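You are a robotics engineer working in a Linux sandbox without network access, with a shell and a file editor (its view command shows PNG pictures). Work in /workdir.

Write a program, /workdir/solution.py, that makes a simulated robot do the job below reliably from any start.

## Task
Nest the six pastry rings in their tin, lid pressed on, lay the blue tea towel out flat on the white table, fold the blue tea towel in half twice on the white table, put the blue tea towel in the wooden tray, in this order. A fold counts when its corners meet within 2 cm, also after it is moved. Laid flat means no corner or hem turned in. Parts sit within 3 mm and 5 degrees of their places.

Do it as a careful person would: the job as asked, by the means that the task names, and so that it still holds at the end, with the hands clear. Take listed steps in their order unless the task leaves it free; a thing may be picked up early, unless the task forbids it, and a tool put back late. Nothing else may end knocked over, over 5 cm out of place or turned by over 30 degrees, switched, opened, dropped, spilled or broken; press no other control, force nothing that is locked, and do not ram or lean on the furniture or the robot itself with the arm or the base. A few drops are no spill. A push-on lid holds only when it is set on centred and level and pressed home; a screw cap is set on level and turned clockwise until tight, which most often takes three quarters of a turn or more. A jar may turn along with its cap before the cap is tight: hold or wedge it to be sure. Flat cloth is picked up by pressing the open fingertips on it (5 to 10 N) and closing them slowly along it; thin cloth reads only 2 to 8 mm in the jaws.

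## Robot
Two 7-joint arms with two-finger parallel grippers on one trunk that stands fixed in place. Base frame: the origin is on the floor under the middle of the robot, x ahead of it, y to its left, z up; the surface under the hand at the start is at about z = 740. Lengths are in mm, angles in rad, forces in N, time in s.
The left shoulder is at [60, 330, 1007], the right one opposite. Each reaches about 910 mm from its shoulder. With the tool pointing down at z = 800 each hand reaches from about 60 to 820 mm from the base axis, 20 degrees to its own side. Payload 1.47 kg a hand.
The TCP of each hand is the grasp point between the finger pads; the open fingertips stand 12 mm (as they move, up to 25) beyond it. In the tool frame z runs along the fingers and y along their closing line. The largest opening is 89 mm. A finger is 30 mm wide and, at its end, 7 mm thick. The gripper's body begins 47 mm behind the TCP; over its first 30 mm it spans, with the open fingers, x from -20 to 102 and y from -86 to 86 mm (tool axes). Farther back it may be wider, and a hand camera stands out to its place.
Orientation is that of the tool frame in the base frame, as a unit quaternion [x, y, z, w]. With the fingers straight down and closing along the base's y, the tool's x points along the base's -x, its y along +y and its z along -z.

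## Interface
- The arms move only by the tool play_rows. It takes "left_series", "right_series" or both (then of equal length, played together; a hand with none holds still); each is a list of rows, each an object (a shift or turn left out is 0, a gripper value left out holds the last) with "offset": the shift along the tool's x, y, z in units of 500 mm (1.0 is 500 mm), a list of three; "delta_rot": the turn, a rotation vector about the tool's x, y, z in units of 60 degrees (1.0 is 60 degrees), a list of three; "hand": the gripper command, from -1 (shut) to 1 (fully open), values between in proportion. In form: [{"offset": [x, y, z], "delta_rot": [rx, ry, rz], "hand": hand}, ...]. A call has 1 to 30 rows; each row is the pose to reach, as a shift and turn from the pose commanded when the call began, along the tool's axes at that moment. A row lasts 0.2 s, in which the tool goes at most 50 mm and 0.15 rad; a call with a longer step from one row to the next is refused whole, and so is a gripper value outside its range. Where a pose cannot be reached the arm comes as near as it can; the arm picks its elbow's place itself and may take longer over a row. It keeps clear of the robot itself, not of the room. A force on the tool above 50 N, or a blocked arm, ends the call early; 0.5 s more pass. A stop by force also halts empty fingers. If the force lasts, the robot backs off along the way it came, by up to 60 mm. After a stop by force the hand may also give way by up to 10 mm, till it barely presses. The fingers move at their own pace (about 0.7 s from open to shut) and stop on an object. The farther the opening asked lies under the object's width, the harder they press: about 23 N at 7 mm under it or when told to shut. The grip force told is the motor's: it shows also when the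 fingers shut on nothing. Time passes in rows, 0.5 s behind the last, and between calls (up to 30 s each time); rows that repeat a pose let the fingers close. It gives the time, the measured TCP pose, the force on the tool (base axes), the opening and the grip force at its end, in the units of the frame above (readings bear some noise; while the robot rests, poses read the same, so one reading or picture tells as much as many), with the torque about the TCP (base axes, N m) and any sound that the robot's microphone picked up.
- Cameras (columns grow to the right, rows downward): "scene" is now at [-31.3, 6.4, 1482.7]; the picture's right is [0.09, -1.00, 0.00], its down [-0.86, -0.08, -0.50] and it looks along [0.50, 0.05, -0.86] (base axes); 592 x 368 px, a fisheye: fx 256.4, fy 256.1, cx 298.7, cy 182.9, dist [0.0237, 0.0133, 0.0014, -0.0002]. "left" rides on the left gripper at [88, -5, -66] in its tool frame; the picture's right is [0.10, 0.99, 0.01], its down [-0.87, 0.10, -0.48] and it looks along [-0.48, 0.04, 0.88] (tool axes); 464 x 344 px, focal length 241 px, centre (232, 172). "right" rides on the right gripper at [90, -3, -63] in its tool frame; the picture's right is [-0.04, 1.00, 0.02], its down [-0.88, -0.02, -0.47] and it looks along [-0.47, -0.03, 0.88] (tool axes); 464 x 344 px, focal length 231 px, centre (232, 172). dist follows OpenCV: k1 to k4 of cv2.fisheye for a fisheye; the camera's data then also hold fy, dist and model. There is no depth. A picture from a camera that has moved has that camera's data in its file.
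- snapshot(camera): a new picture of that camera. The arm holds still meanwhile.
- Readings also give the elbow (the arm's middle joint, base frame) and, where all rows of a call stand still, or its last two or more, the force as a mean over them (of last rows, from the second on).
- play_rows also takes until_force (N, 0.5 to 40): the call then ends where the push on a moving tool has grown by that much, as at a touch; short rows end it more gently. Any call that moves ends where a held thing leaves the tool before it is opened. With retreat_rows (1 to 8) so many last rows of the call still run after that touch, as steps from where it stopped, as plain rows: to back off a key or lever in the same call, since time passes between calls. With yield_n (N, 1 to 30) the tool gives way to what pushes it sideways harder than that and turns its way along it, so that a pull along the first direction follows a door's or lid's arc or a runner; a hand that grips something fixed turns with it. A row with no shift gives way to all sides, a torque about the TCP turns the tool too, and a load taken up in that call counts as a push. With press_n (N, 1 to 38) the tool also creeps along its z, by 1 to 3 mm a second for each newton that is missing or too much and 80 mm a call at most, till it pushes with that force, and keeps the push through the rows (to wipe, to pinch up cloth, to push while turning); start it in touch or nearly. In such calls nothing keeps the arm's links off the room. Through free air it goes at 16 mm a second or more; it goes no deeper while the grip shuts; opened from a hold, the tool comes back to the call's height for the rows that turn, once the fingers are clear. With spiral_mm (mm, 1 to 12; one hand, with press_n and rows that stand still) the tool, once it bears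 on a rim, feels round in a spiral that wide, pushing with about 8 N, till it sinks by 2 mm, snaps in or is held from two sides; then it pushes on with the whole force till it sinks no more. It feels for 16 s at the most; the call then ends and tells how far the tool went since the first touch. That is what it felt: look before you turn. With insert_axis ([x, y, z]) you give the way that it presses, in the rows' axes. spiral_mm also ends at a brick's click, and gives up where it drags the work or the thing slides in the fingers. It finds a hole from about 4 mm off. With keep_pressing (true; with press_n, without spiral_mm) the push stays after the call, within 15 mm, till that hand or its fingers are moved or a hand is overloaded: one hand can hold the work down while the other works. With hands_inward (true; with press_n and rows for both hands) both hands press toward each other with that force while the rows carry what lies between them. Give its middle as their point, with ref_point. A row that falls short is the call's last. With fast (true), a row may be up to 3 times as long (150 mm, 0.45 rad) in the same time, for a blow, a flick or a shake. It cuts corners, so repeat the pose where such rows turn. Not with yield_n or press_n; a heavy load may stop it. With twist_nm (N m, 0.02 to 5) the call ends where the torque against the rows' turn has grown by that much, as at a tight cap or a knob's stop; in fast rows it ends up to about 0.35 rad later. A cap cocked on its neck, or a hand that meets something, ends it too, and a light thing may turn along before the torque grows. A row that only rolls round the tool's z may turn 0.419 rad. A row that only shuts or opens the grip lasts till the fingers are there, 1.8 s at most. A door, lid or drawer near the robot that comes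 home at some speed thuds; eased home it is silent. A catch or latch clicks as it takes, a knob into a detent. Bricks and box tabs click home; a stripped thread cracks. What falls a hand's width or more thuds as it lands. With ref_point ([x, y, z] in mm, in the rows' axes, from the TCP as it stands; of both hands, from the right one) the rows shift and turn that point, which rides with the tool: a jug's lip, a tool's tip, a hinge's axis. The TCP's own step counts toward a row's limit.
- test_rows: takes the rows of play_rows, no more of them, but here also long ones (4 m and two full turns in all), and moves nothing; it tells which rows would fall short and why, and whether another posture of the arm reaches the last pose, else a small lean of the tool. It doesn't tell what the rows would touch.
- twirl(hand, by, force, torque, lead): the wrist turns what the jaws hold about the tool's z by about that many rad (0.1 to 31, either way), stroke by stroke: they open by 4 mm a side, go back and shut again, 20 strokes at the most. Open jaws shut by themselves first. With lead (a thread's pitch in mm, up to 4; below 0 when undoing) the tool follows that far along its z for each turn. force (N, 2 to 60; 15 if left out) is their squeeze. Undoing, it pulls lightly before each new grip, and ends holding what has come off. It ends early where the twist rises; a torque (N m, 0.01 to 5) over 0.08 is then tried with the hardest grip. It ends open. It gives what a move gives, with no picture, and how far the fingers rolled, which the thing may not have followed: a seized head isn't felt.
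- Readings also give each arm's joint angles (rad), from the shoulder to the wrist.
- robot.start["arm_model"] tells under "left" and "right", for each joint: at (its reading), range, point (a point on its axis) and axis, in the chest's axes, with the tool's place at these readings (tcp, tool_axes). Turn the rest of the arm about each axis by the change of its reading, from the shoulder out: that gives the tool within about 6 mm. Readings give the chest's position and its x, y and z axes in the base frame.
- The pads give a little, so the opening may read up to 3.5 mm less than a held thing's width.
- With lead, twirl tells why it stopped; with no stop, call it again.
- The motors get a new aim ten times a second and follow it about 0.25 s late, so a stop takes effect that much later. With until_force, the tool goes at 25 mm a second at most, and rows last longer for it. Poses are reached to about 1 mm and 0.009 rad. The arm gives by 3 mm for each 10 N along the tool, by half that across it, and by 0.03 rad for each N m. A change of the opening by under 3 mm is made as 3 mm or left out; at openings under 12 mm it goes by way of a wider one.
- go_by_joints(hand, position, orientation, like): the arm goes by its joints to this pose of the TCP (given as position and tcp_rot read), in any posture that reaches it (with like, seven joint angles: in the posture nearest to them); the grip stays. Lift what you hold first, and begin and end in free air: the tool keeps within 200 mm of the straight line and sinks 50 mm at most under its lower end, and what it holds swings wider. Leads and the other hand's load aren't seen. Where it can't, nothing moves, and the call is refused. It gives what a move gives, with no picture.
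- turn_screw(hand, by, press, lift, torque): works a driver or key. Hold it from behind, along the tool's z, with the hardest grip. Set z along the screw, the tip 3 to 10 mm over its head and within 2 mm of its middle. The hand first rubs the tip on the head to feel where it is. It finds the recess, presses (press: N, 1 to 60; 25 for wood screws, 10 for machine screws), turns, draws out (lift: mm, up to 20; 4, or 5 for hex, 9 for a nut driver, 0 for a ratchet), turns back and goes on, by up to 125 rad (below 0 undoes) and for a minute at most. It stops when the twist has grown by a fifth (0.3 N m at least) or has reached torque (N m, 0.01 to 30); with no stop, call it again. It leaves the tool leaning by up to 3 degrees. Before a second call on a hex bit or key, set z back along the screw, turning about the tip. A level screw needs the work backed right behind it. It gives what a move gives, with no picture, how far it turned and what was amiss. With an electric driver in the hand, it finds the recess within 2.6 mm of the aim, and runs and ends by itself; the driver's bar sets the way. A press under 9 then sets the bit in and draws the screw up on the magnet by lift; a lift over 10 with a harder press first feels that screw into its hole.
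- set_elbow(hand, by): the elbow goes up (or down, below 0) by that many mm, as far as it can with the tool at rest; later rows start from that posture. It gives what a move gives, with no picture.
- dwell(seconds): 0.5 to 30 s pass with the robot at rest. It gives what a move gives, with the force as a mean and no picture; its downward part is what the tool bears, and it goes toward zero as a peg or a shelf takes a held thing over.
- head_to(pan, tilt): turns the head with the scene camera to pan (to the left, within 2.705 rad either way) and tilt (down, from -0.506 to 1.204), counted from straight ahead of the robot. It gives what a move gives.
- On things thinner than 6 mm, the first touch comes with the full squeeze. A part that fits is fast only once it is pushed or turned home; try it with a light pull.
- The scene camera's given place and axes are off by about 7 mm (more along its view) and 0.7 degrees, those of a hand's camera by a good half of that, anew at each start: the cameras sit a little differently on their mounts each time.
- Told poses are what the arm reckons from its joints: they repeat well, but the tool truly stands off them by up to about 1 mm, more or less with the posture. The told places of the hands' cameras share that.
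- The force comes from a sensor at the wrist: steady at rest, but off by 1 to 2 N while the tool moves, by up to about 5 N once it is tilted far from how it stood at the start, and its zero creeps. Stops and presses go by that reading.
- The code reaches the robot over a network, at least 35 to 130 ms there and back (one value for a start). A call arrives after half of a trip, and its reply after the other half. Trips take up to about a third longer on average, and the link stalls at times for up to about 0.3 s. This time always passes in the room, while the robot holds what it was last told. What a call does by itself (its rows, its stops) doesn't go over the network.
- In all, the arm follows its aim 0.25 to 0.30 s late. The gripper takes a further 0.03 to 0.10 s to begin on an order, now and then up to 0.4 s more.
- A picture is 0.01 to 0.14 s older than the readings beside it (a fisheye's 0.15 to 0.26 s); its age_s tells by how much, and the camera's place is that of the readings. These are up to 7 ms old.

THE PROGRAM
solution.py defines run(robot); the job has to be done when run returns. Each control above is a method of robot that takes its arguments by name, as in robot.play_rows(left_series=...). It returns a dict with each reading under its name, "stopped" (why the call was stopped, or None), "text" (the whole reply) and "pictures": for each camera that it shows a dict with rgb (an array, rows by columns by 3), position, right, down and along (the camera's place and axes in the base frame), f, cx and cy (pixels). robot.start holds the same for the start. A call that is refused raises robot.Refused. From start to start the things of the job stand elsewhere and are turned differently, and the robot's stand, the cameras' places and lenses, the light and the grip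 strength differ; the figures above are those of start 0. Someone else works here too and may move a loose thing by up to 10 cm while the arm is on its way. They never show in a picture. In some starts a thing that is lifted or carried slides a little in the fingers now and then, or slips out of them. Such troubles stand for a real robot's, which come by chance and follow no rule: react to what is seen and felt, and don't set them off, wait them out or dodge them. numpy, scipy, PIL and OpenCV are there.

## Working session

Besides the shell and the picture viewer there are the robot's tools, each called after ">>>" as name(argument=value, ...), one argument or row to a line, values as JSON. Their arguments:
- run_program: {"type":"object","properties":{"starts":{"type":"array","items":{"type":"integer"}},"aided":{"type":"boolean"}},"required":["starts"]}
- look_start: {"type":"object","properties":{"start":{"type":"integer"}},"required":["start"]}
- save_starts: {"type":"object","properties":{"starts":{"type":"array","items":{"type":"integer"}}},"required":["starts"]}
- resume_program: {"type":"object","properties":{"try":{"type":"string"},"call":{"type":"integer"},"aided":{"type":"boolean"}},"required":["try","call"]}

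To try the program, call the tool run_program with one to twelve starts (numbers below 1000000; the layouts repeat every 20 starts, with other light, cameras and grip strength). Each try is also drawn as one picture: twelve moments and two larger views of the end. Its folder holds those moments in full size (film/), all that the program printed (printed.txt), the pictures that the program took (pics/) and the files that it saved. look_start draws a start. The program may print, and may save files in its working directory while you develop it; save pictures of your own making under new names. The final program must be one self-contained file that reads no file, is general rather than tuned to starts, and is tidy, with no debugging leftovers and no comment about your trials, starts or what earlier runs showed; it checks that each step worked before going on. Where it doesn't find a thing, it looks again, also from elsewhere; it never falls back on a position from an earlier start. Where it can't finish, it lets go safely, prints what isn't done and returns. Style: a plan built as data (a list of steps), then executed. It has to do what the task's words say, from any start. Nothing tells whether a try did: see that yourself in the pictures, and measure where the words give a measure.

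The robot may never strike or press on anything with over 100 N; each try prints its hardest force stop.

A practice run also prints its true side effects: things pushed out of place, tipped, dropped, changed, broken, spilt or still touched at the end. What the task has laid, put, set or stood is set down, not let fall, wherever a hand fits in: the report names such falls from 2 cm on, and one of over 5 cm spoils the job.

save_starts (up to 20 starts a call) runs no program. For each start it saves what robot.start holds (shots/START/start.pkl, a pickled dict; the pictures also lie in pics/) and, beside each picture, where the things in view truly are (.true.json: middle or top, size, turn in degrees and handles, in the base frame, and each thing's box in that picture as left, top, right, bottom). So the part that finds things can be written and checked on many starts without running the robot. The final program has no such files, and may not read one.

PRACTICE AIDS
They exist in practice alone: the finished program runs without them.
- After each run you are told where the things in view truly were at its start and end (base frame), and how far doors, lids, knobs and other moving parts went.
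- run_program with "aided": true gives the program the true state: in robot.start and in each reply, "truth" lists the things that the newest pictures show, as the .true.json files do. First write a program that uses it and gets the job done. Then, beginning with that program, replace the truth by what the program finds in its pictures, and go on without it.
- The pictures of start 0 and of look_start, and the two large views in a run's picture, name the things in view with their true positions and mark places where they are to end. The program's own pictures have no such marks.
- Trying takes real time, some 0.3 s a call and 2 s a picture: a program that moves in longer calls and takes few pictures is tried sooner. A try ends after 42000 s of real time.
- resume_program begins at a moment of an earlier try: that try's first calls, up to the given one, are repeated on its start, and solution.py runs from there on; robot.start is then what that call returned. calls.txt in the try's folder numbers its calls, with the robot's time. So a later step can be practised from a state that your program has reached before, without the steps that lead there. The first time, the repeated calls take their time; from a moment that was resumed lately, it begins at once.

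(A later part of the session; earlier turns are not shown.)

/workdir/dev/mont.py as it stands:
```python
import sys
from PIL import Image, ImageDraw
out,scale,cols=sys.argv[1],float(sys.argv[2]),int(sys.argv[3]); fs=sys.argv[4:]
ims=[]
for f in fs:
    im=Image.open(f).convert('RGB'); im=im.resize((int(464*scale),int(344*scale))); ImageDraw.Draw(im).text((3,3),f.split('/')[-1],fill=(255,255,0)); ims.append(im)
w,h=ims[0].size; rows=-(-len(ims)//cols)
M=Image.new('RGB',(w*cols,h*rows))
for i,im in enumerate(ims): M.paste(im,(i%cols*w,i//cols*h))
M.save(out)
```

```bash
cd /workdir && cat dev/z_base.py dev/z_arch.py; for f in z1 z2 z3 z4 z5 z6; do echo "--- $f"; cat dev/$f.py; done; cat runs/117_start203/printed.txt runs/118_start203/printed.txt runs/119_start203/printed.txt runs/120_start203/printed.txt
```

```text
def setup(robot):
    b=Bench(robot); f=b.rig.look('left').picture['f']; key=min(STATES,key=lambda k:abs(STATES[k]['f']-f)); load_state(b,STATES[key]); save_state(b)
    return b,TowelWork(b)
def tell(t,tag):
    for h in HANDS: snap(t.rig,h,tag.replace(' ','_'))
    c=np.array(TRUTH['blue tea towel']['own_corners']); c=np.c_[t.lane.local(c),c[:,2]-t.bench.z]
    if np.sort(cdist(c,c).ravel())[4]>250:
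        k=np.argsort(c[:,0]); near=k[:2][np.argsort(c[k[:2],1])]; far=k[2:][np.argsort(c[k[2:],1])]; STATE['order']=[near[0],far[0],far[1],near[1]]
    print(tag,*['(%d,%d|%d)'%tuple(np.round(v)) for v in c[STATE.get('order',[0,1,2,3])]])
def arch(self,tips,inset,opening,shut):
    rig=self.rig
    def pads(height=0.0,back=0.0):
        return {hand: shifted(self.resting(hand, tip.place + (inset+opening/2+back) * tip.inward, self.across(hand, tip, 1), opening), z=height) for hand, tip in tips.items()}
    self.carry(together(pads(55,30), pads(8,30), pads(5),pads()), step=20, opening=opening)
    openings=np.r_[[opening]*4,np.linspace(opening,shut,5)[1:],shut,shut]
    rig.move(together(*[pads() for w in openings]),opening=openings,press_n=7)
    print('    jaws',[rig.opening(h) for h in tips])
    rig.grip(tips,opening)
    self.carry(pads(45)); self.carry(pads(45),opening=OPEN,hold=3)
--- z1
def iron(self,tips,inset,force,rows):
    def pads(inset, height=0.0):
        return {hand: shifted(self.resting(hand, tip.place + inset * tip.inward, self.across(hand, tip, 1), 0), z=height) for hand, tip in tips.items()}
    self.carry(together(pads(48, 55), pads(48, 20)), step=25, opening=0)
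    self.carry(together(pads(48, 6), pads(48, 6), pads(inset, 4), pads(inset, 0.5)), step=10)
    self.rig.move(together(*[pads(inset)] * rows), step=3, press_n=force)
    self.carry(pads(inset, 40)); self.carry(pads(inset, 40),opening=OPEN,hold=10)
def run(robot):
    b,t=setup(robot); h=t.hands
    sh,_=t.sheet(0,20); tell(t,'start'); tips={'left':sh.tip(2),'right':sh.tip(0)}
    for inset,force,rows in ((12,6,60),(12,25,15),(22,25,15),(4,25,15)):
        iron(h,tips,inset,force,rows); tell(t,'iron %d %d %d'%(inset,force,rows))
--- z2
def show(t,tag,idx=(2,3)):
    c=np.array(TRUTH['blue tea towel']['own_corners']); c=np.c_[t.lane.local(c),c[:,2]-t.bench.z][STATE['order']]
    return '%s %s d%d'%(tag,' '.join('(%d,%d|%d)'%tuple(np.round(c[i])) for i in idx),distance(c[idx[0]],c[idx[1]]))
def tryclasp(t,corner,variants):
    self=t.hands; hand='right'; side=1; table=self.bench.table
    inward, yaw = -side * table.axes[1], table.yaw + SIDE[hand] * np.pi
    for tilt,gap,path in variants:
        place=table.place((-FINGER_WIDTH / 2 - gap, table.local(corner)[1]))
        def jaws(ahead, height, out=0):
            middle = place + (ahead + np.cos(tilt) * OPEN / 2) * inward - out*table.axes[0]
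            return tips_at(middle, self.bench.z + height + np.sin(tilt) * OPEN / 2, yaw, tilt * inward, OPEN)
        print('tilt',tilt,'slack',round(min(arm_slack(hand,jaws(*p)) for p in path)))
        self.carry({hand: [jaws(-25, 30), jaws(-15, 8)]}, step=20, opening=OPEN); print(show(t,'  before'))
        done=[]
        for p in [(-15,path[0][1])]+path:
            ok=self.rig.go(hand,jaws(*p),step=6,until_force=6); done.append(p)
            if len(done)>1 or not ok: print(show(t,'  %s'%(p,)),'' if ok else 'STOP %s'%self.rig.force(hand))
            if not ok: break
        self.rig.go(hand,*[jaws(*p) for p in [(20,-5),(-18,-12)]] if ok else [jaws(*p) for p in done[::-1][1:]+[(-15,8)]],step=10)
def run(robot):
    b,t=setup(robot); h=t.hands
    t.sheet(0,20); tell(t,'start'); t.fold(); corners=t.slide_to_edge(1); crease,loose=corners[2:]
    swings = np.linspace(-np.pi / 2, 0, 6)
    h.carry(together(*[t.abreast(130, 150, 290, (2.5, 1), swing=swing) for swing in swings[[2, 0]]]), step=45)
    h.carry({"left": h.spot("left", crease, 100), "right": h.spot("right", loose, 100)})
    print('call',STATE['calls'],loose.tolist(),STATE['order'])
    end=[(24,-12),(29,-2),(36,6)]
    tryclasp(t,loose,[(0.75,5,[(33,-53),(24,-25)]+end),(0.75,5,[(18,-35)]+end+[(45,8),(25,8),(36,6)]),(0.75,5,[(18,-45),(18,-25,12),(24,-12,6)]+end[1:]),(0.95,5,[(30,-45),(22,-22)]+end),(0.75,5,[(25,-45),(10,-15),(10,0),(22,4),(36,6)])])
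--- z3
def arch(self,tips,inset,opening,shut):
    rig=self.rig
    def pads(width,height=0.0,back=0.0):
        return {hand: shifted(self.resting(hand, tip.place + (inset+opening/2+back) * tip.inward, self.across(hand, tip, 1), opening), z=height) for hand, tip in tips.items()}
    self.carry(together(pads(opening,55,20), pads(opening,8,20), pads(opening,5),pads(opening)), step=20, opening=opening)
    openings=np.r_[[opening]*4,np.linspace(opening,shut,5)[1:],shut,shut]
    rig.move(together(*[pads(w) for w in openings]),opening=openings,press_n=7)
    tell(T,'  closed')
    rig.grip(tips,opening)
    self.carry(pads(opening,45)); self.carry(pads(opening,45),opening=OPEN,hold=5)
def run(robot):
    global T
    b,t=setup(robot); h=t.hands; T=t
    sh,_=t.sheet(0,20); tell(t,'start'); tips={'left':sh.tip(2),'right':sh.tip(0)}
    print(t.lane.local(sh.corners).round())
    for inset,opening,shut in ((7,32,14),(7,32,0)):
        arch(h,tips,inset,opening,shut); tell(t,'arch %d %d %d'%(inset,opening,shut))
        h.press(tips); t.rig.grip(HANDS,OPEN); tell(t,'pressed')
--- z4
def run(robot):
    b,t=setup(robot); h=t.hands
    t.sheet(0,20); tell(t,'start')
    _sc=h.scoop
    def sc(*a,**k):
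        _sc(*a,**k); c=np.array(TRUTH['blue tea towel']['own_corners'])
        print('  held',*[(c[np.argmin(np.linalg.norm(c-h.tips(x),axis=1))]-h.tips(x)).round() for x in HANDS],[t.rig.opening(x) for x in HANDS])
    h.scoop=sc
    for k in range(3):
        try:
            t.lay_flat(); t.survey(270,260); tell(t,'laid'); t.draw_back(); t.square_up(); tell(t,'flat')
        except Stuck as e: print(e); t.let_go()
--- z5
def arch(self,tips,inset,opening,shut):
    rig=self.rig
    def pads(height=0.0,back=0.0):
        return {hand: shifted(self.resting(hand, tip.place + (inset+opening/2+back) * tip.inward, self.across(hand, tip, 1), opening), z=height) for hand, tip in tips.items()}
    self.carry(together(pads(55,30), pads(8,30), pads(5),pads()), step=20, opening=opening)
    openings=np.r_[[opening]*4,np.linspace(opening,shut,5)[1:],shut,shut]
    rig.move(together(*[pads() for w in openings]),opening=openings,press_n=7)
    print('    jaws',[rig.opening(h) for h in tips])
    rig.grip(tips,opening)
    self.carry(pads(45)); self.carry(pads(45),opening=OPEN,hold=3)
def run(robot):
    b,t=setup(robot); h=t.hands
    for k,v in enumerate(VARIANTS):
        try:
            if k: t.lay_flat()
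            sh,_=t.sheet(0,30); tell(t,'laid'); print('    est',t.lane.local(sh.corners)[1:3].round().tolist(),sh.blunt.round())
            arch(h,{'left':sh.tip(2),'right':sh.tip(1)},*v); tell(t,'  arch %d %d %d'%v)
            if k: t.draw_back()
            t.square_up(); tell(t,'  flat')
        except Stuck as e: print(e); tell(t,'  stuck'); t.let_go()
VARIANTS=[(4,22,0),(4,22,0),(4,26,0),(4,20,0)]
--- z6
def wide_tip(border,direction):
    index=int(np.argmax(border@direction)); tip=tip_at(border,index)
    sides=[border[(index+way*np.arange(22,50))%len(border)] for way in (1,-1)]
    middles=[s.mean(axis=0) for s in sides]; ways=[unit(np.linspace(-1,1,len(s))@s) for s in sides]
    runs=np.linalg.lstsq(np.transpose([ways[0],-ways[1]]),middles[1]-middles[0],rcond=None)[0]
    return Tip(middles[0]+runs[0]*ways[0],unit(ways[0]+ways[1]),1.57)
def run(robot):
    b,t=setup(robot); h=t.hands; _tc=t.take_corners; _sc=h.scoop
    def sc(*a,**k):
        _sc(*a,**k); c=np.array(TRUTH['blue tea towel']['own_corners'])
        print('    held',*[(c[np.argmin(np.linalg.norm(c-h.tips(x),axis=1))]-h.tips(x)).round() for x in HANDS],[t.rig.opening(x) for x in HANDS])
    h.scoop=sc
    for k,v in enumerate(VARIANTS):
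        try:
            if k: t.take_corners=_tc; t.lay_flat()
            border=t.border(t.survey(400,200)); tell(t,'laid')
            tips={x:wide_tip(border,(1,SIDE[x])@t.lane.axes) for x in HANDS}; print('    est',[t.lane.local(tips[x].place).round().tolist() for x in HANDS[::-1]])
            arch(h,tips,*v); tell(t,'  arch %d %d %d'%v)
            t.take_corners=lambda *a:_tc(400,1); t.lay_flat(); t.survey(270,260); tell(t,'  relaid')
            t.draw_back(); t.square_up(); tell(t,'  flat')
        except Stuck as e: print(e); tell(t,'  stuck'); t.let_go()
VARIANTS=[(7,32,0),(7,32,0),(7,40,0)]
start (35,-169|13) (498,-166|1) (491,166|13) (22,159|4)
iron 12 6 60 (35,-169|11) (498,-166|1) (491,167|12) (22,159|4)
iron 12 25 15 (37,-167|11) (501,-166|1) (493,166|13) (27,161|4)
iron 22 25 15 (37,-166|11) (501,-167|1) (494,166|13) (28,162|4)
iron 4 25 15 (33,-171|9) (501,-167|1) (497,165|11) (30,163|4)
start (35,-169|13) (498,-166|1) (491,166|13) (22,159|4)
call 29 [266.67069122007786, 40.64132440333663] [np.int64(1), np.int64(2), np.int64(3), np.int64(0)]
tilt 0.75 slack 163
  before (-7,154|-21) (-25,156|-12) d20
  (-15, -53) (-7,154|-21) (-25,156|-12) d20 STOP [-1.  -0.7  0.5]
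tilt 0.75 slack 157
  before (-7,154|-21) (-25,156|-12) d20
  (18, -35) (-6,147|-19) (-26,154|-12) d21 
  (24, -12) (-4,140|3) (-30,150|19) d32 
  (29, -2) (-3,136|13) (-25,143|35) d32 
  (36, 6) (-2,127|20) (-18,132|48) d33 
  (45, 8) (-1,119|22) (-16,123|53) d34 
  (25, 8) (-3,133|16) (-19,141|42) d31 
  (36, 6) (-4,125|17) (-16,134|46) d32 
tilt 0.75 slack 157
  before (-3,144|-11) (-30,152|-4) d28
  (18, -45) (-3,144|-11) (-30,152|-4) d28 
  (18, -25, 12) (-3,144|-11) (-30,152|-4) d28 
  (24, -12, 6) (-3,145|-7) (-30,149|12) d33 
  (29, -2) (3,140|5) (-25,145|32) d39 
  (36, 6) (4,133|12) (-18,133|47) d41 
tilt 0.95 slack 112
  before (-3,139|-1) (-29,152|-5) d29
  (-15, -45) (-3,139|-1) (-29,152|-5) d29 STOP [-0.7 -0.5  0.2]
tilt 0.75 slack 151
  before (-3,139|-1) (-29,152|-5) d29
  (25, -45) (-3,139|-1) (-29,152|-6) d29 
  (10, -15) (-3,139|-1) (-30,152|-2) d30 
  (10, 0) (-1,143|3) (-30,151|11) d30 
  (22, 4) (-1,132|8) (-28,142|27) d34 
  (36, 6) (1,122|15) (-16,125|49) d38 
start (35,-169|13) (498,-166|1) (491,166|13) (22,159|4)
[[  34. -168.]
 [ 496. -161.]
 [ 498.  166.]
 [  23.  153.]]
  closed (41,-164|9) (493,-164|1) (494,163|1) (29,155|4)
arch 7 32 14 (37,-168|11) (494,-164|1) (495,166|6) (29,155|4)
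pressed (37,-169|11) (494,-164|1) (498,167|7) (29,155|4)
  closed (42,-167|1) (493,-162|1) (492,157|1) (33,152|4)
arch 7 32 0 (35,-174|9) (492,-162|1) (490,162|1) (32,151|4)
pressed (44,-174|9) (495,-157|1) (502,171|5) (32,151|4)
start (35,-169|13) (498,-166|1) (491,166|13) (22,159|4)
  held [-7. 17. -7.] [ -3. -22.   5.] [2.1, 2.3]
the towel is not in the grip
  held [ 278. -595. -309.] [-12.  18. -13.] [88.8, 2.3]
  held [ 40.  23. -14.] [ 14. -32. -42.] [3.1, 2.3]
  held [-1.  2.  5.] [ 11. -41. -36.] [2.1, 2.3]
  held [ 13.  -8. -20.] [  2. -16. -10.] [2.1, 1.3]
the towel is not in the grip
the towel is not in the grip
```

```bash
cd /workdir && cat dev/crop.py | head -20; for s in 212 214 215 216 217 218 219 220 222 223; do echo -n "$s "; ls runs/128_start$s/pics | grep png | sort -n | tail -18 | sed 's/_left.png/L/; s/_right.png/R/; s/_scene.png/S/' | tr '\n' ' '; echo; done; python dev/cl.py 111_153:255:340 | tail -42
```

```text
# crop.py "(depth,across,h)" halfpx scale cols files...
exec(open('/workdir/dev/lg.py').read().replace("__name__=='__main__'","0"))
p=eval(sys.argv[1]); h=int(sys.argv[2]); ims=[];labs=[]
for f in sys.argv[5:]:
    lane,z=lane_of(f.rsplit('/',1)[0]); v,tr,now=mk(f); u=v.project(at(lane.place(p[:2]),z+p[2]))
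    im=cv2.getRectSubPix(v.rgb,(2*h,int(1.4*h)),tuple(map(float,u))); ims.append(im*190/np.percentile(im,90)); labs.append(f.split('snap_')[1][:-4])
show(ims,int(sys.argv[4]),labels=labs,sc=float(sys.argv[3]))
212 407L 408R 410L 411R 420L 421R 424L 425R 429S 431R 439R 469S 471R 473S 475R 483R 486S 488R 
214 425L 426R 428L 429R 438L 439R 441L 442R 446S 448R 457R 489S 491R 493S 495R 504R 507S 509R 
215 363L 364R 377L 378R 380L 381R 390L 391R 395S 397R 406R 438S 440R 442S 444R 453R 456S 458R 
216 428L 429R 431L 432R 441L 442R 444L 445R 449S 451R 460R 490S 492R 494S 496R 505R 508S 510R 
217 365L 366R 378L 379R 381L 382R 390L 391R 394S 396R 405R 435S 437R 439S 441R 450R 453S 455R 
218 325L 326R 338L 339R 341L 342R 351L 352R 356S 358R 367R 397S 399R 401S 403R 412R 415S 417R 
219 436L 437R 439L 440R 448L 449R 451L 452R 456S 458R 467R 503S 505R 507S 509R 518R 521S 523R 
220 374L 375R 387L 388R 390L 391R 399L 400R 404S 406R 415R 448S 450R 452S 454R 463R 466S 468R 
222 346L 347R 360L 361R 363L 364R 372L 373R 376S 378R 387R 420S 422R 425S 427R 436R 439S 441R 
223 451L 452R 454L 455R 463L 464R 466L 467R 472S 474R 483R 513S 515R 517S 519R 528R 531S 533R 
111_153
257 sheet (10,-167|1) (480,-161|2) (482,165|1) (9,167|1) 
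261 gather (32,-166|1) (463,-164|1) (465,164|1) (31,167|1) 
262 gather (32,-166|1) (462,-162|1) (462,164|1) (31,167|1) 
263 fold (256,-161|16) (257,-165|17) (244,161|13) (228,168|13) 
264 fold (-5,-166|-29) (-3,-166|-31) (-21,159|-25) (-23,165|-23) 
265 fold (2,-170|2) (2,-169|1) (3,163|10) (3,164|11) 
277 slide (-16,-176|-14) (-14,-177|-16) (-24,153|-7) (-26,154|-3) 
278 slide (-17,-177|-16) (-15,-177|-17) (-22,153|-12) (-23,154|-9) 
287 clasp (-16,-177|-16) (-15,-177|-17) (-20,130|35) (-19,133|41) 
288 clasp (-17,-176|-16) (-15,-177|-17) (-19,135|34) (-17,139|39) 
289 clasp (-11,-166|-28) (-10,-170|-30) (-17,145|31) (-16,148|36) 
290 fold_ag (-9,-167|-29) (-8,-170|-31) (-17,122|51) (-16,122|56) 
295 fold_ag (120,-113|41) (118,-117|34) (120,-98|368) (120,-94|372) 
296 fold_ag (132,-114|40) (131,-116|33) (129,-101|368) (131,-95|371) 
297 fold_ag (91,-117|9) (85,-114|9) (324,-100|157) (326,-96|161) 
298 fold_ag (91,-117|9) (85,-114|9) (238,-99|143) (240,-94|146) 
301 fold_ag (86,-116|9) (80,-115|9) (220,-115|143) (221,-111|147) 
304 fold_ag (85,-116|9) (79,-115|9) (120,-116|78) (119,-111|83) g84
305 fold_ag (79,-116|9) (73,-113|9) (100,-114|48) (99,-110|53) g51
306 fold_ag (79,-116|9) (73,-113|9) (93,-101|43) (92,-99|44) g42
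307 fold_ag (77,-117|3) (72,-113|3) (80,-119|13) (80,-116|14) g14
310 press (77,-117|1) (72,-113|2) (78,-121|6) (79,-118|8) g10
311 press (78,-116|0) (73,-113|1) (78,-120|2) (80,-116|3) g8
312 press (77,-116|2) (72,-113|3) (79,-120|11) (80,-116|12) g12
323 slide (-23,-94|-4) (-28,-91|-5) (-23,-98|9) (-22,-94|10) g16
324 slide (-24,-95|-4) (-28,-92|-6) (-23,-98|7) (-23,-95|8) g15
```

```bash
cd /workdir && ls runs/128_start219/pics | grep png | sort -n | sed 's/_left.png/L/; s/_right.png/R/; s/_scene.png/S/' | tr '\n' ' ' | cut -c200-; echo;  ls runs/114_start209/pics | grep png | sort -n | sed 's/_left.png/L/; s/_right.png/R/; s/_scene.png/S/' | tr '\n' ' ' | cut -c300-; echo; cat dev/states114.py | cut -c1-900 | head -5; grep -l states114 dev/t*.py
```

```text
 154L 160L 162L 169L 178S 180R 182R 192L 197L 199L 209S 214R 216R 228L 231L 233L 241S 246L 249L 258S 264L 265R 272L 273R 286L 287R 292L 293R 300L 301R 304S 307L 308R 321L 322R 328L 329R 337L 338R 352L 353R 358L 359R 371L 372R 374L 375R 377L 378R 389L 390R 392L 393R 398L 399R 420L 421R 423L 424R 436L 437R 439L 440R 448L 449R 451L 452R 456S 458R 467R 503S 505R 507S 509R 518R 521S 523R 

 269R 273R 275R 283S 288R 290R 299S 303S 310L 311R 318L 319R 321L 322R 325S 328R 330R 337L 342L 344L 357R 361R 363R 372S 377R 379R 391L 394L 397L 407S 412L 414L 422S 430L 431R 437L 438R 441S 443R 445R 453L 457L 459L 470S 475L 477L 484S 490S 498L 499R 505L 506R 520L 521R 526L 527R 538L 539R 541L 542R 547L 548R 551S 555L 556R 569L 570R 575L 576R 587L 588R 594L 595R 602L 603R 606L 607R 618L 619R 622L 623R 628L 629R 648L 649R 651L 652R 666L 667R 669L 670R 677L 678R 680L 681R 685S 687R 695R 724S 726R 728S 730R 738R 741S 743R 

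STATES={203: {'z': 744.0, 'table': ([296.0, 0.0], 0.08290313946973066), 'tray': ([575.0, -458.0], 0.06981317007977318), 'tin': [529.0, 166.0], 'mount': {'left': [1.8634735780486027, -1.2948947329929694, 4.413042272317435, -0.002079444101536088, 0.005331475279758844, 0.0010626688049755575], 'right': [-1.2838604283450423, 6.913032555324848, 7.187358257238235, -0.007152615032554302, 0.00545385904360658, -0.0014443782415209526]}, 'white': {'left': [207.0, 176.0, 148.5], 'right': [164.0, 154.0, 147.5]}, 'f': 247.6}, 206: {'z': 736.0, 'table': ([320.0, 0.0], 0.05672320068981571), 'tray': ([564.0, -463.0], 0.12217304763960307), 'tin': [577.0, 148.0], 'mount': {'left': [-1.3520366305594027, -3.4086915408063896, 1.9077670554186663, -0.0010525646097584204, -0.00287313251437859, -0.004323077667730316], 'right': [-0.6551851636128203, -0.593099793268062, 7.404594490674483, 0.0055507857378429525, -0.0
dev/t76.py
dev/t79.py
```

>>> save_starts(
  starts=[212,213,214,215,216,217,218,219,220,221,222,223],
)

```text
shots/212: start.pkl, pics/000_scene.true.json, pics/000_right.true.json, pics/000_left.true.json
shots/213: start.pkl, pics/000_scene.true.json, pics/000_right.true.json, pics/000_left.true.json
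shots/214: start.pkl, pics/000_scene.true.json, pics/000_right.true.json, pics/000_left.true.json
shots/215: start.pkl, pics/000_scene.true.json, pics/000_right.true.json, pics/000_left.true.json
shots/216: start.pkl, pics/000_scene.true.json, pics/000_right.true.json, pics/000_left.true.json
shots/217: start.pkl, pics/000_scene.true.json, pics/000_right.true.json, pics/000_left.true.json
shots/218: start.pkl, pics/000_scene.true.json, pics/000_right.true.json, pics/000_left.true.json
shots/219: start.pkl, pics/000_scene.true.json, pics/000_right.true.json, pics/000_left.true.json
shots/220: start.pkl, pics/000_scene.true.json, pics/000_right.true.json, pics/000_left.true.json
shots/221: start.pkl, pics/000_scene.true.json, pics/000_right.true.json, pics/000_left.true.json
shots/222: start.pkl, pics/000_scene.true.json, pics/000_right.true.json, pics/000_left.true.json
shots/223: start.pkl, pics/000_scene.true.json, pics/000_right.true.json, pics/000_left.true.json
```

```bash
cd /workdir && cat dev/t76.py; cat dev/y7.py; python dev/mont.py view/m.png 0.8 5 $(for a in 128_start219:264_left 128_start219:265_right 128_start219:272_left 128_start219:292_left 128_start219:293_right 128_start219:321_left 128_start219:322_right 128_start219:358_left 128_start219:359_right 114_start209:310_left 114_start209:311_right 114_start209:430_left 114_start209:431_right 114_start209:541_left 114_start209:542_right; do echo runs/${a%:*}/pics/${a#*:}.png; done)
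```

```text
exec(open('/workdir/dev/ua.py').read())
T={203:((575,-458,-86),(529,166)),206:((564,-463,-83),(577,148)),204:((621,-318,-83),(593,266)),209:((482,-432,-97),(498,151)),211:((567,-378,-78),(513,174)),207:((563,-339,-82),(579,272)),208:((441,-435,-87),(482,169))}
S={}
for st,(tray,tin) in T.items():
    R=Run('114_%d'%st,ZS[st])
    S[st]=dict(z=float(ZS[st]),table=(R.table.origin.tolist(),float(R.table.yaw)),tray=([float(tray[0]),float(tray[1])],float(np.radians(tray[2]+90))),tin=[float(t) for t in tin],mount={h:m.tolist() for h,m in R.mount.items()},white={h:m.tolist() for h,m in R.white.items()},f=R.view(R.names[3]).picture['f'])
    print(st,S[st]['f'],S[st]['table'])
open('dev/states114.py','w').write('STATES='+repr(S)+'\n')
# resume the plan at step FROM with the state that fits this start's camera
_mk7=make_plan
def make_plan(b):
    f=b.rig.look('left').picture['f']; key=min(STATES,key=lambda k:abs(STATES[k]['f']-f)); load_state(b,STATES[key]); print('state',key); save_state(b)
    plan=_mk7(b); names=[s.name for s in plan]
    return plan[names.index(FROM):names.index(TO)+1]
```

View /workdir/view/m.png

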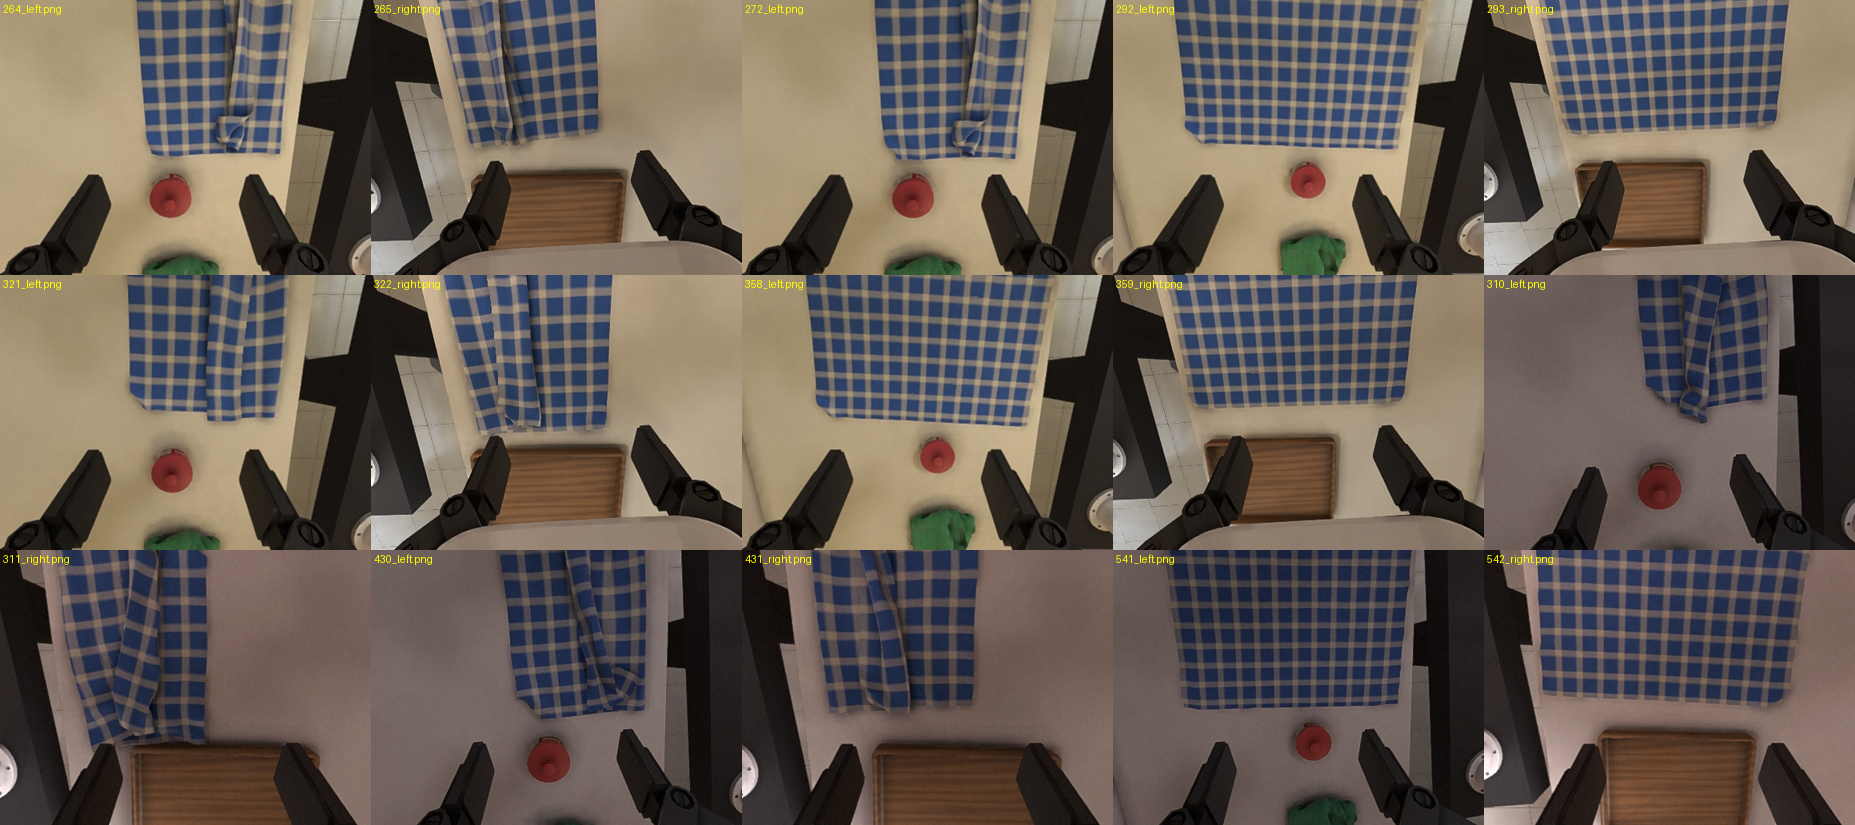

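```bash
cd /workdir && cat src/10_geometry.py src/35_arms.py src/20_view.py
```

```text
# ---------------------------------------------------------------- geometry


def unit(vector):
    return np.asarray(vector, float) / (np.linalg.norm(vector) + 1e-12)


def distance(a, b):
    return float(np.linalg.norm(np.subtract(a, b)))


def heading(angle):
    return np.stack([np.cos(angle), np.sin(angle)], axis=-1)


def bearing(vector):
    return float(np.arctan2(vector[1], vector[0]))


def wrap(angle, period=2 * np.pi):
    return (angle + period / 2) % period - period / 2


def at(xy, z):
    """Points of the plane, raised to the height z."""
    xy = np.asarray(xy, float)[..., :2]
    return np.concatenate([xy, np.broadcast_to(z, xy.shape[:-1])[..., None]], axis=-1)


def turn(vector):
    return Rotation.from_rotvec(vector).as_matrix()


def turn_vector(matrix):
    return Rotation.from_matrix(matrix).as_rotvec()


def pose(xy, z, yaw, lean=(0.0, 0.0)):
    """A tool pose: fingers down, the camera behind them looking toward yaw, then swung by lean."""
    return np.array([xy[0], xy[1], z, yaw, lean[0], lean[1]], float)


def tool_axes(tool):
    return turn([tool[5], -tool[4], 0]) @ turn([0, 0, tool[3]]) @ np.diag([-1.0, 1.0, -1.0])


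def shifted(tool, xy=(0.0, 0.0), z=0.0):
    return tool + pose(xy, z, 0.0)


def fingertip(opening):
    """How far the fingertips stand beyond the TCP: they swing on links of 55 mm."""
    return float(np.sqrt(55.0 ** 2 - (opening / 2 - 9.0) ** 2) - 30.0)


class Grid:
    """A patch of a level plane as an array: rows run along x, columns along y."""

    def __init__(self, low, high, cell):
        self.low = np.asarray(low, float)[:2]
        self.cell = cell
        self.shape = tuple(np.round((np.asarray(high)[:2] - self.low) / cell).astype(int) + 1)
        self.xy = self.place(np.moveaxis(np.indices(self.shape), 0, -1))

    @classmethod
    def around(cls, centre, half, cell):
        centre = np.asarray(centre, float)[:2]
        return cls(centre - half, centre + half, cell)

    def place(self, index):
        return self.low + np.asarray(index) * self.cell

    def index(self, xy):
        return (np.asarray(xy)[..., :2] - self.low) / self.cell

    def sample(self, values, xy):
        index = np.moveaxis(np.atleast_2d(self.index(xy)), -1, 0)
        return ndimage.map_coordinates(values.astype(np.float32), index, order=1)


# ---------------------------------------------------------------- what the arms can do


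def wrist_from(hand, tool):
    """Where the tool's wrist is, from this hand's shoulder."""
    return tool[:3] - WRIST_LENGTH * tool_axes(tool)[:, 2] - at(SHOULDER[hand], SHOULDER_Z)


def arm_slack(hand, tool, bend=1):
    """How much farther the arm could stretch, with its wrist bent down (1) or turned over (-1)."""
    wrist = wrist_from(hand, tool)
    crank = unit(np.cross(tool_axes(tool)[:, 2], [-wrist[1], wrist[0], 0]))
    return ARM_LENGTH - float(np.linalg.norm(wrist - bend * WRIST_CRANK * crank))


def shoulder_room(tool):
    return min(np.linalg.norm(wrist_from(hand, tool)) for hand in HANDS) - LEAST_REACH


def tips_at(xy, z, yaw, lean=(0.0, 0.0), opening=0.0):
    """The pose that puts the middle between the fingertips at a place."""
    tool = pose(xy, z, yaw, lean)
    tool[:3] -= fingertip(opening) * tool_axes(tool)[:, 2]
    return tool


def reaching(hand, xy, z, yaw, lean=(0.0, 0.0), bend=1):
    """Like tips_at, with the fingers leaning outward, or back from the shoulders, as far as it takes to get there."""
    cramped = shoulder_room(tips_at(xy, z, yaw, lean)) < 0
    way = heading(np.pi) if cramped else unit(np.subtract(xy[:2], SHOULDER[hand]))
    tools = [tips_at(xy, z, yaw, lean + extra * way) for extra in np.arange(0, 1.3, 0.025)]
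    return max(tools, key=lambda tool: min(shoulder_room(tool) if cramped else arm_slack(hand, tool, bend), 0.0))


def within_wrist(hand, xy, yaw):
    """The nearest yaw that the wrist can take at this place."""
    middle = bearing(np.subtract(xy[:2], SHOULDER[hand])) + SIDE[hand] * np.pi
    return float(np.clip(yaw, middle - WRIST_RANGE, middle + WRIST_RANGE))


def yaw_choices(hand, xy, yaw, period=np.pi):
    """The yaws that are the same to the jaws and that the wrist can take."""
    yaws = yaw + period * np.arange(-round(12 / period), round(12 / period) + 1)
    return [choice for choice in yaws if within_wrist(hand, xy, choice) == choice]


# ---------------------------------------------------------------- pictures


class View:
    """A picture with its camera; `error` is the mount's shift and turn in the camera's axes."""

    def __init__(self, picture, error=None):
        self.picture = picture
        self.rgb = picture["rgb"].astype(np.float32)
        self.usable = np.ones(self.rgb.shape[:2], np.float32)
        self.white = None
        self.correct(np.zeros(6) if error is None else error)

    def correct(self, error):
        told = np.array([self.picture[axis] for axis in ("right", "down", "along")], float)
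        self.position = np.asarray(self.picture["position"], float) + error[:3] @ told
        self.axes = turn(error[3:]) @ told

    def project(self, points):
        picture = self.picture
        x, y, z = np.moveaxis((points - self.position) @ self.axes.T, -1, 0)
        if picture.get("model") == "fisheye":
            off_axis = np.hypot(x, y) + 1e-9
            angle = np.arctan2(off_axis, z)
            scale = angle * np.polyval([*picture["dist"][::-1], 1.0], angle ** 2) / off_axis
        else:
            scale = 1.0 / np.maximum(z, 1.0)
        return np.stack([picture["cx"] + picture["f"] * scale * x,
                         picture["cy"] + picture.get("fy", picture["f"]) * scale * y], axis=-1)

    def sample(self, points, image=None):
        """Colours at a two-dimensional array of points, and which of them are in plain view."""
        pixels = self.project(points).astype(np.float32)
        values = cv2.remap(self.rgb if image is None else image, pixels, None, cv2.INTER_CUBIC,
                           borderMode=cv2.BORDER_REPLICATE)
        return values, cv2.remap(self.usable, pixels, None, cv2.INTER_LINEAR) > 0.99

    def tints(self):
        """Images of redness and blueness against green, both zero for the table's own colour."""
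        white = table_white(self) if self.white is None else self.white
        logs = np.log(cv2.GaussianBlur(self.rgb, (0, 0), 0.7) / white + 0.08).astype(np.float32)
        return logs[..., 0] - logs[..., 1], logs[..., 2] - logs[..., 1]

    def hide_gripper(self, tcp, axes, opening, margin):
        inner, tip = opening / 2, fingertip(opening)
        boxes = [((-15, 15), (inner, inner + 8), (-40, tip)),
                 ((-16, 16), (inner, inner + 13), (-40, tip - 11)),
                 ((-20, 20), (inner, inner + 36), (-70, tip - 50)),
                 ((-20, 22), (0, 86), (-70, -44))]
        for xs, ys, zs in boxes:
            spans = [(low - margin, high + margin) for low, high in (xs, ys, zs)]
            corners = np.stack(np.meshgrid(*spans), axis=-1).reshape(-1, 3)
            for side in (1, -1):
                pixels = self.project(tcp + (corners * [1, side, 1]) @ axes.T)
                cv2.fillConvexPoly(self.usable, cv2.convexHull(pixels.astype(np.int32)), 0)


def brightness(colours):
    return np.log(np.maximum(colours.mean(axis=-1), 0) + 25.0)


def table_white(view):
    """The table's colour: that of the picture's bright, even parts."""
    light = ndimage.gaussian_filter(brightness(view.rgb), 1.5)
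    even = (ndimage.maximum_filter(light, 15) - ndimage.minimum_filter(light, 15) < 0.1) & (view.usable > 0)
    even &= light > np.percentile(light, 40)
    return np.median(view.rgb[even if even.sum() > 200 else light >= np.percentile(light, 90)], axis=0)


def largest_patch(mask):
    labels, count = ndimage.label(mask)
    return labels == 1 + np.bincount(labels.ravel())[1:].argmax() if count else mask
```

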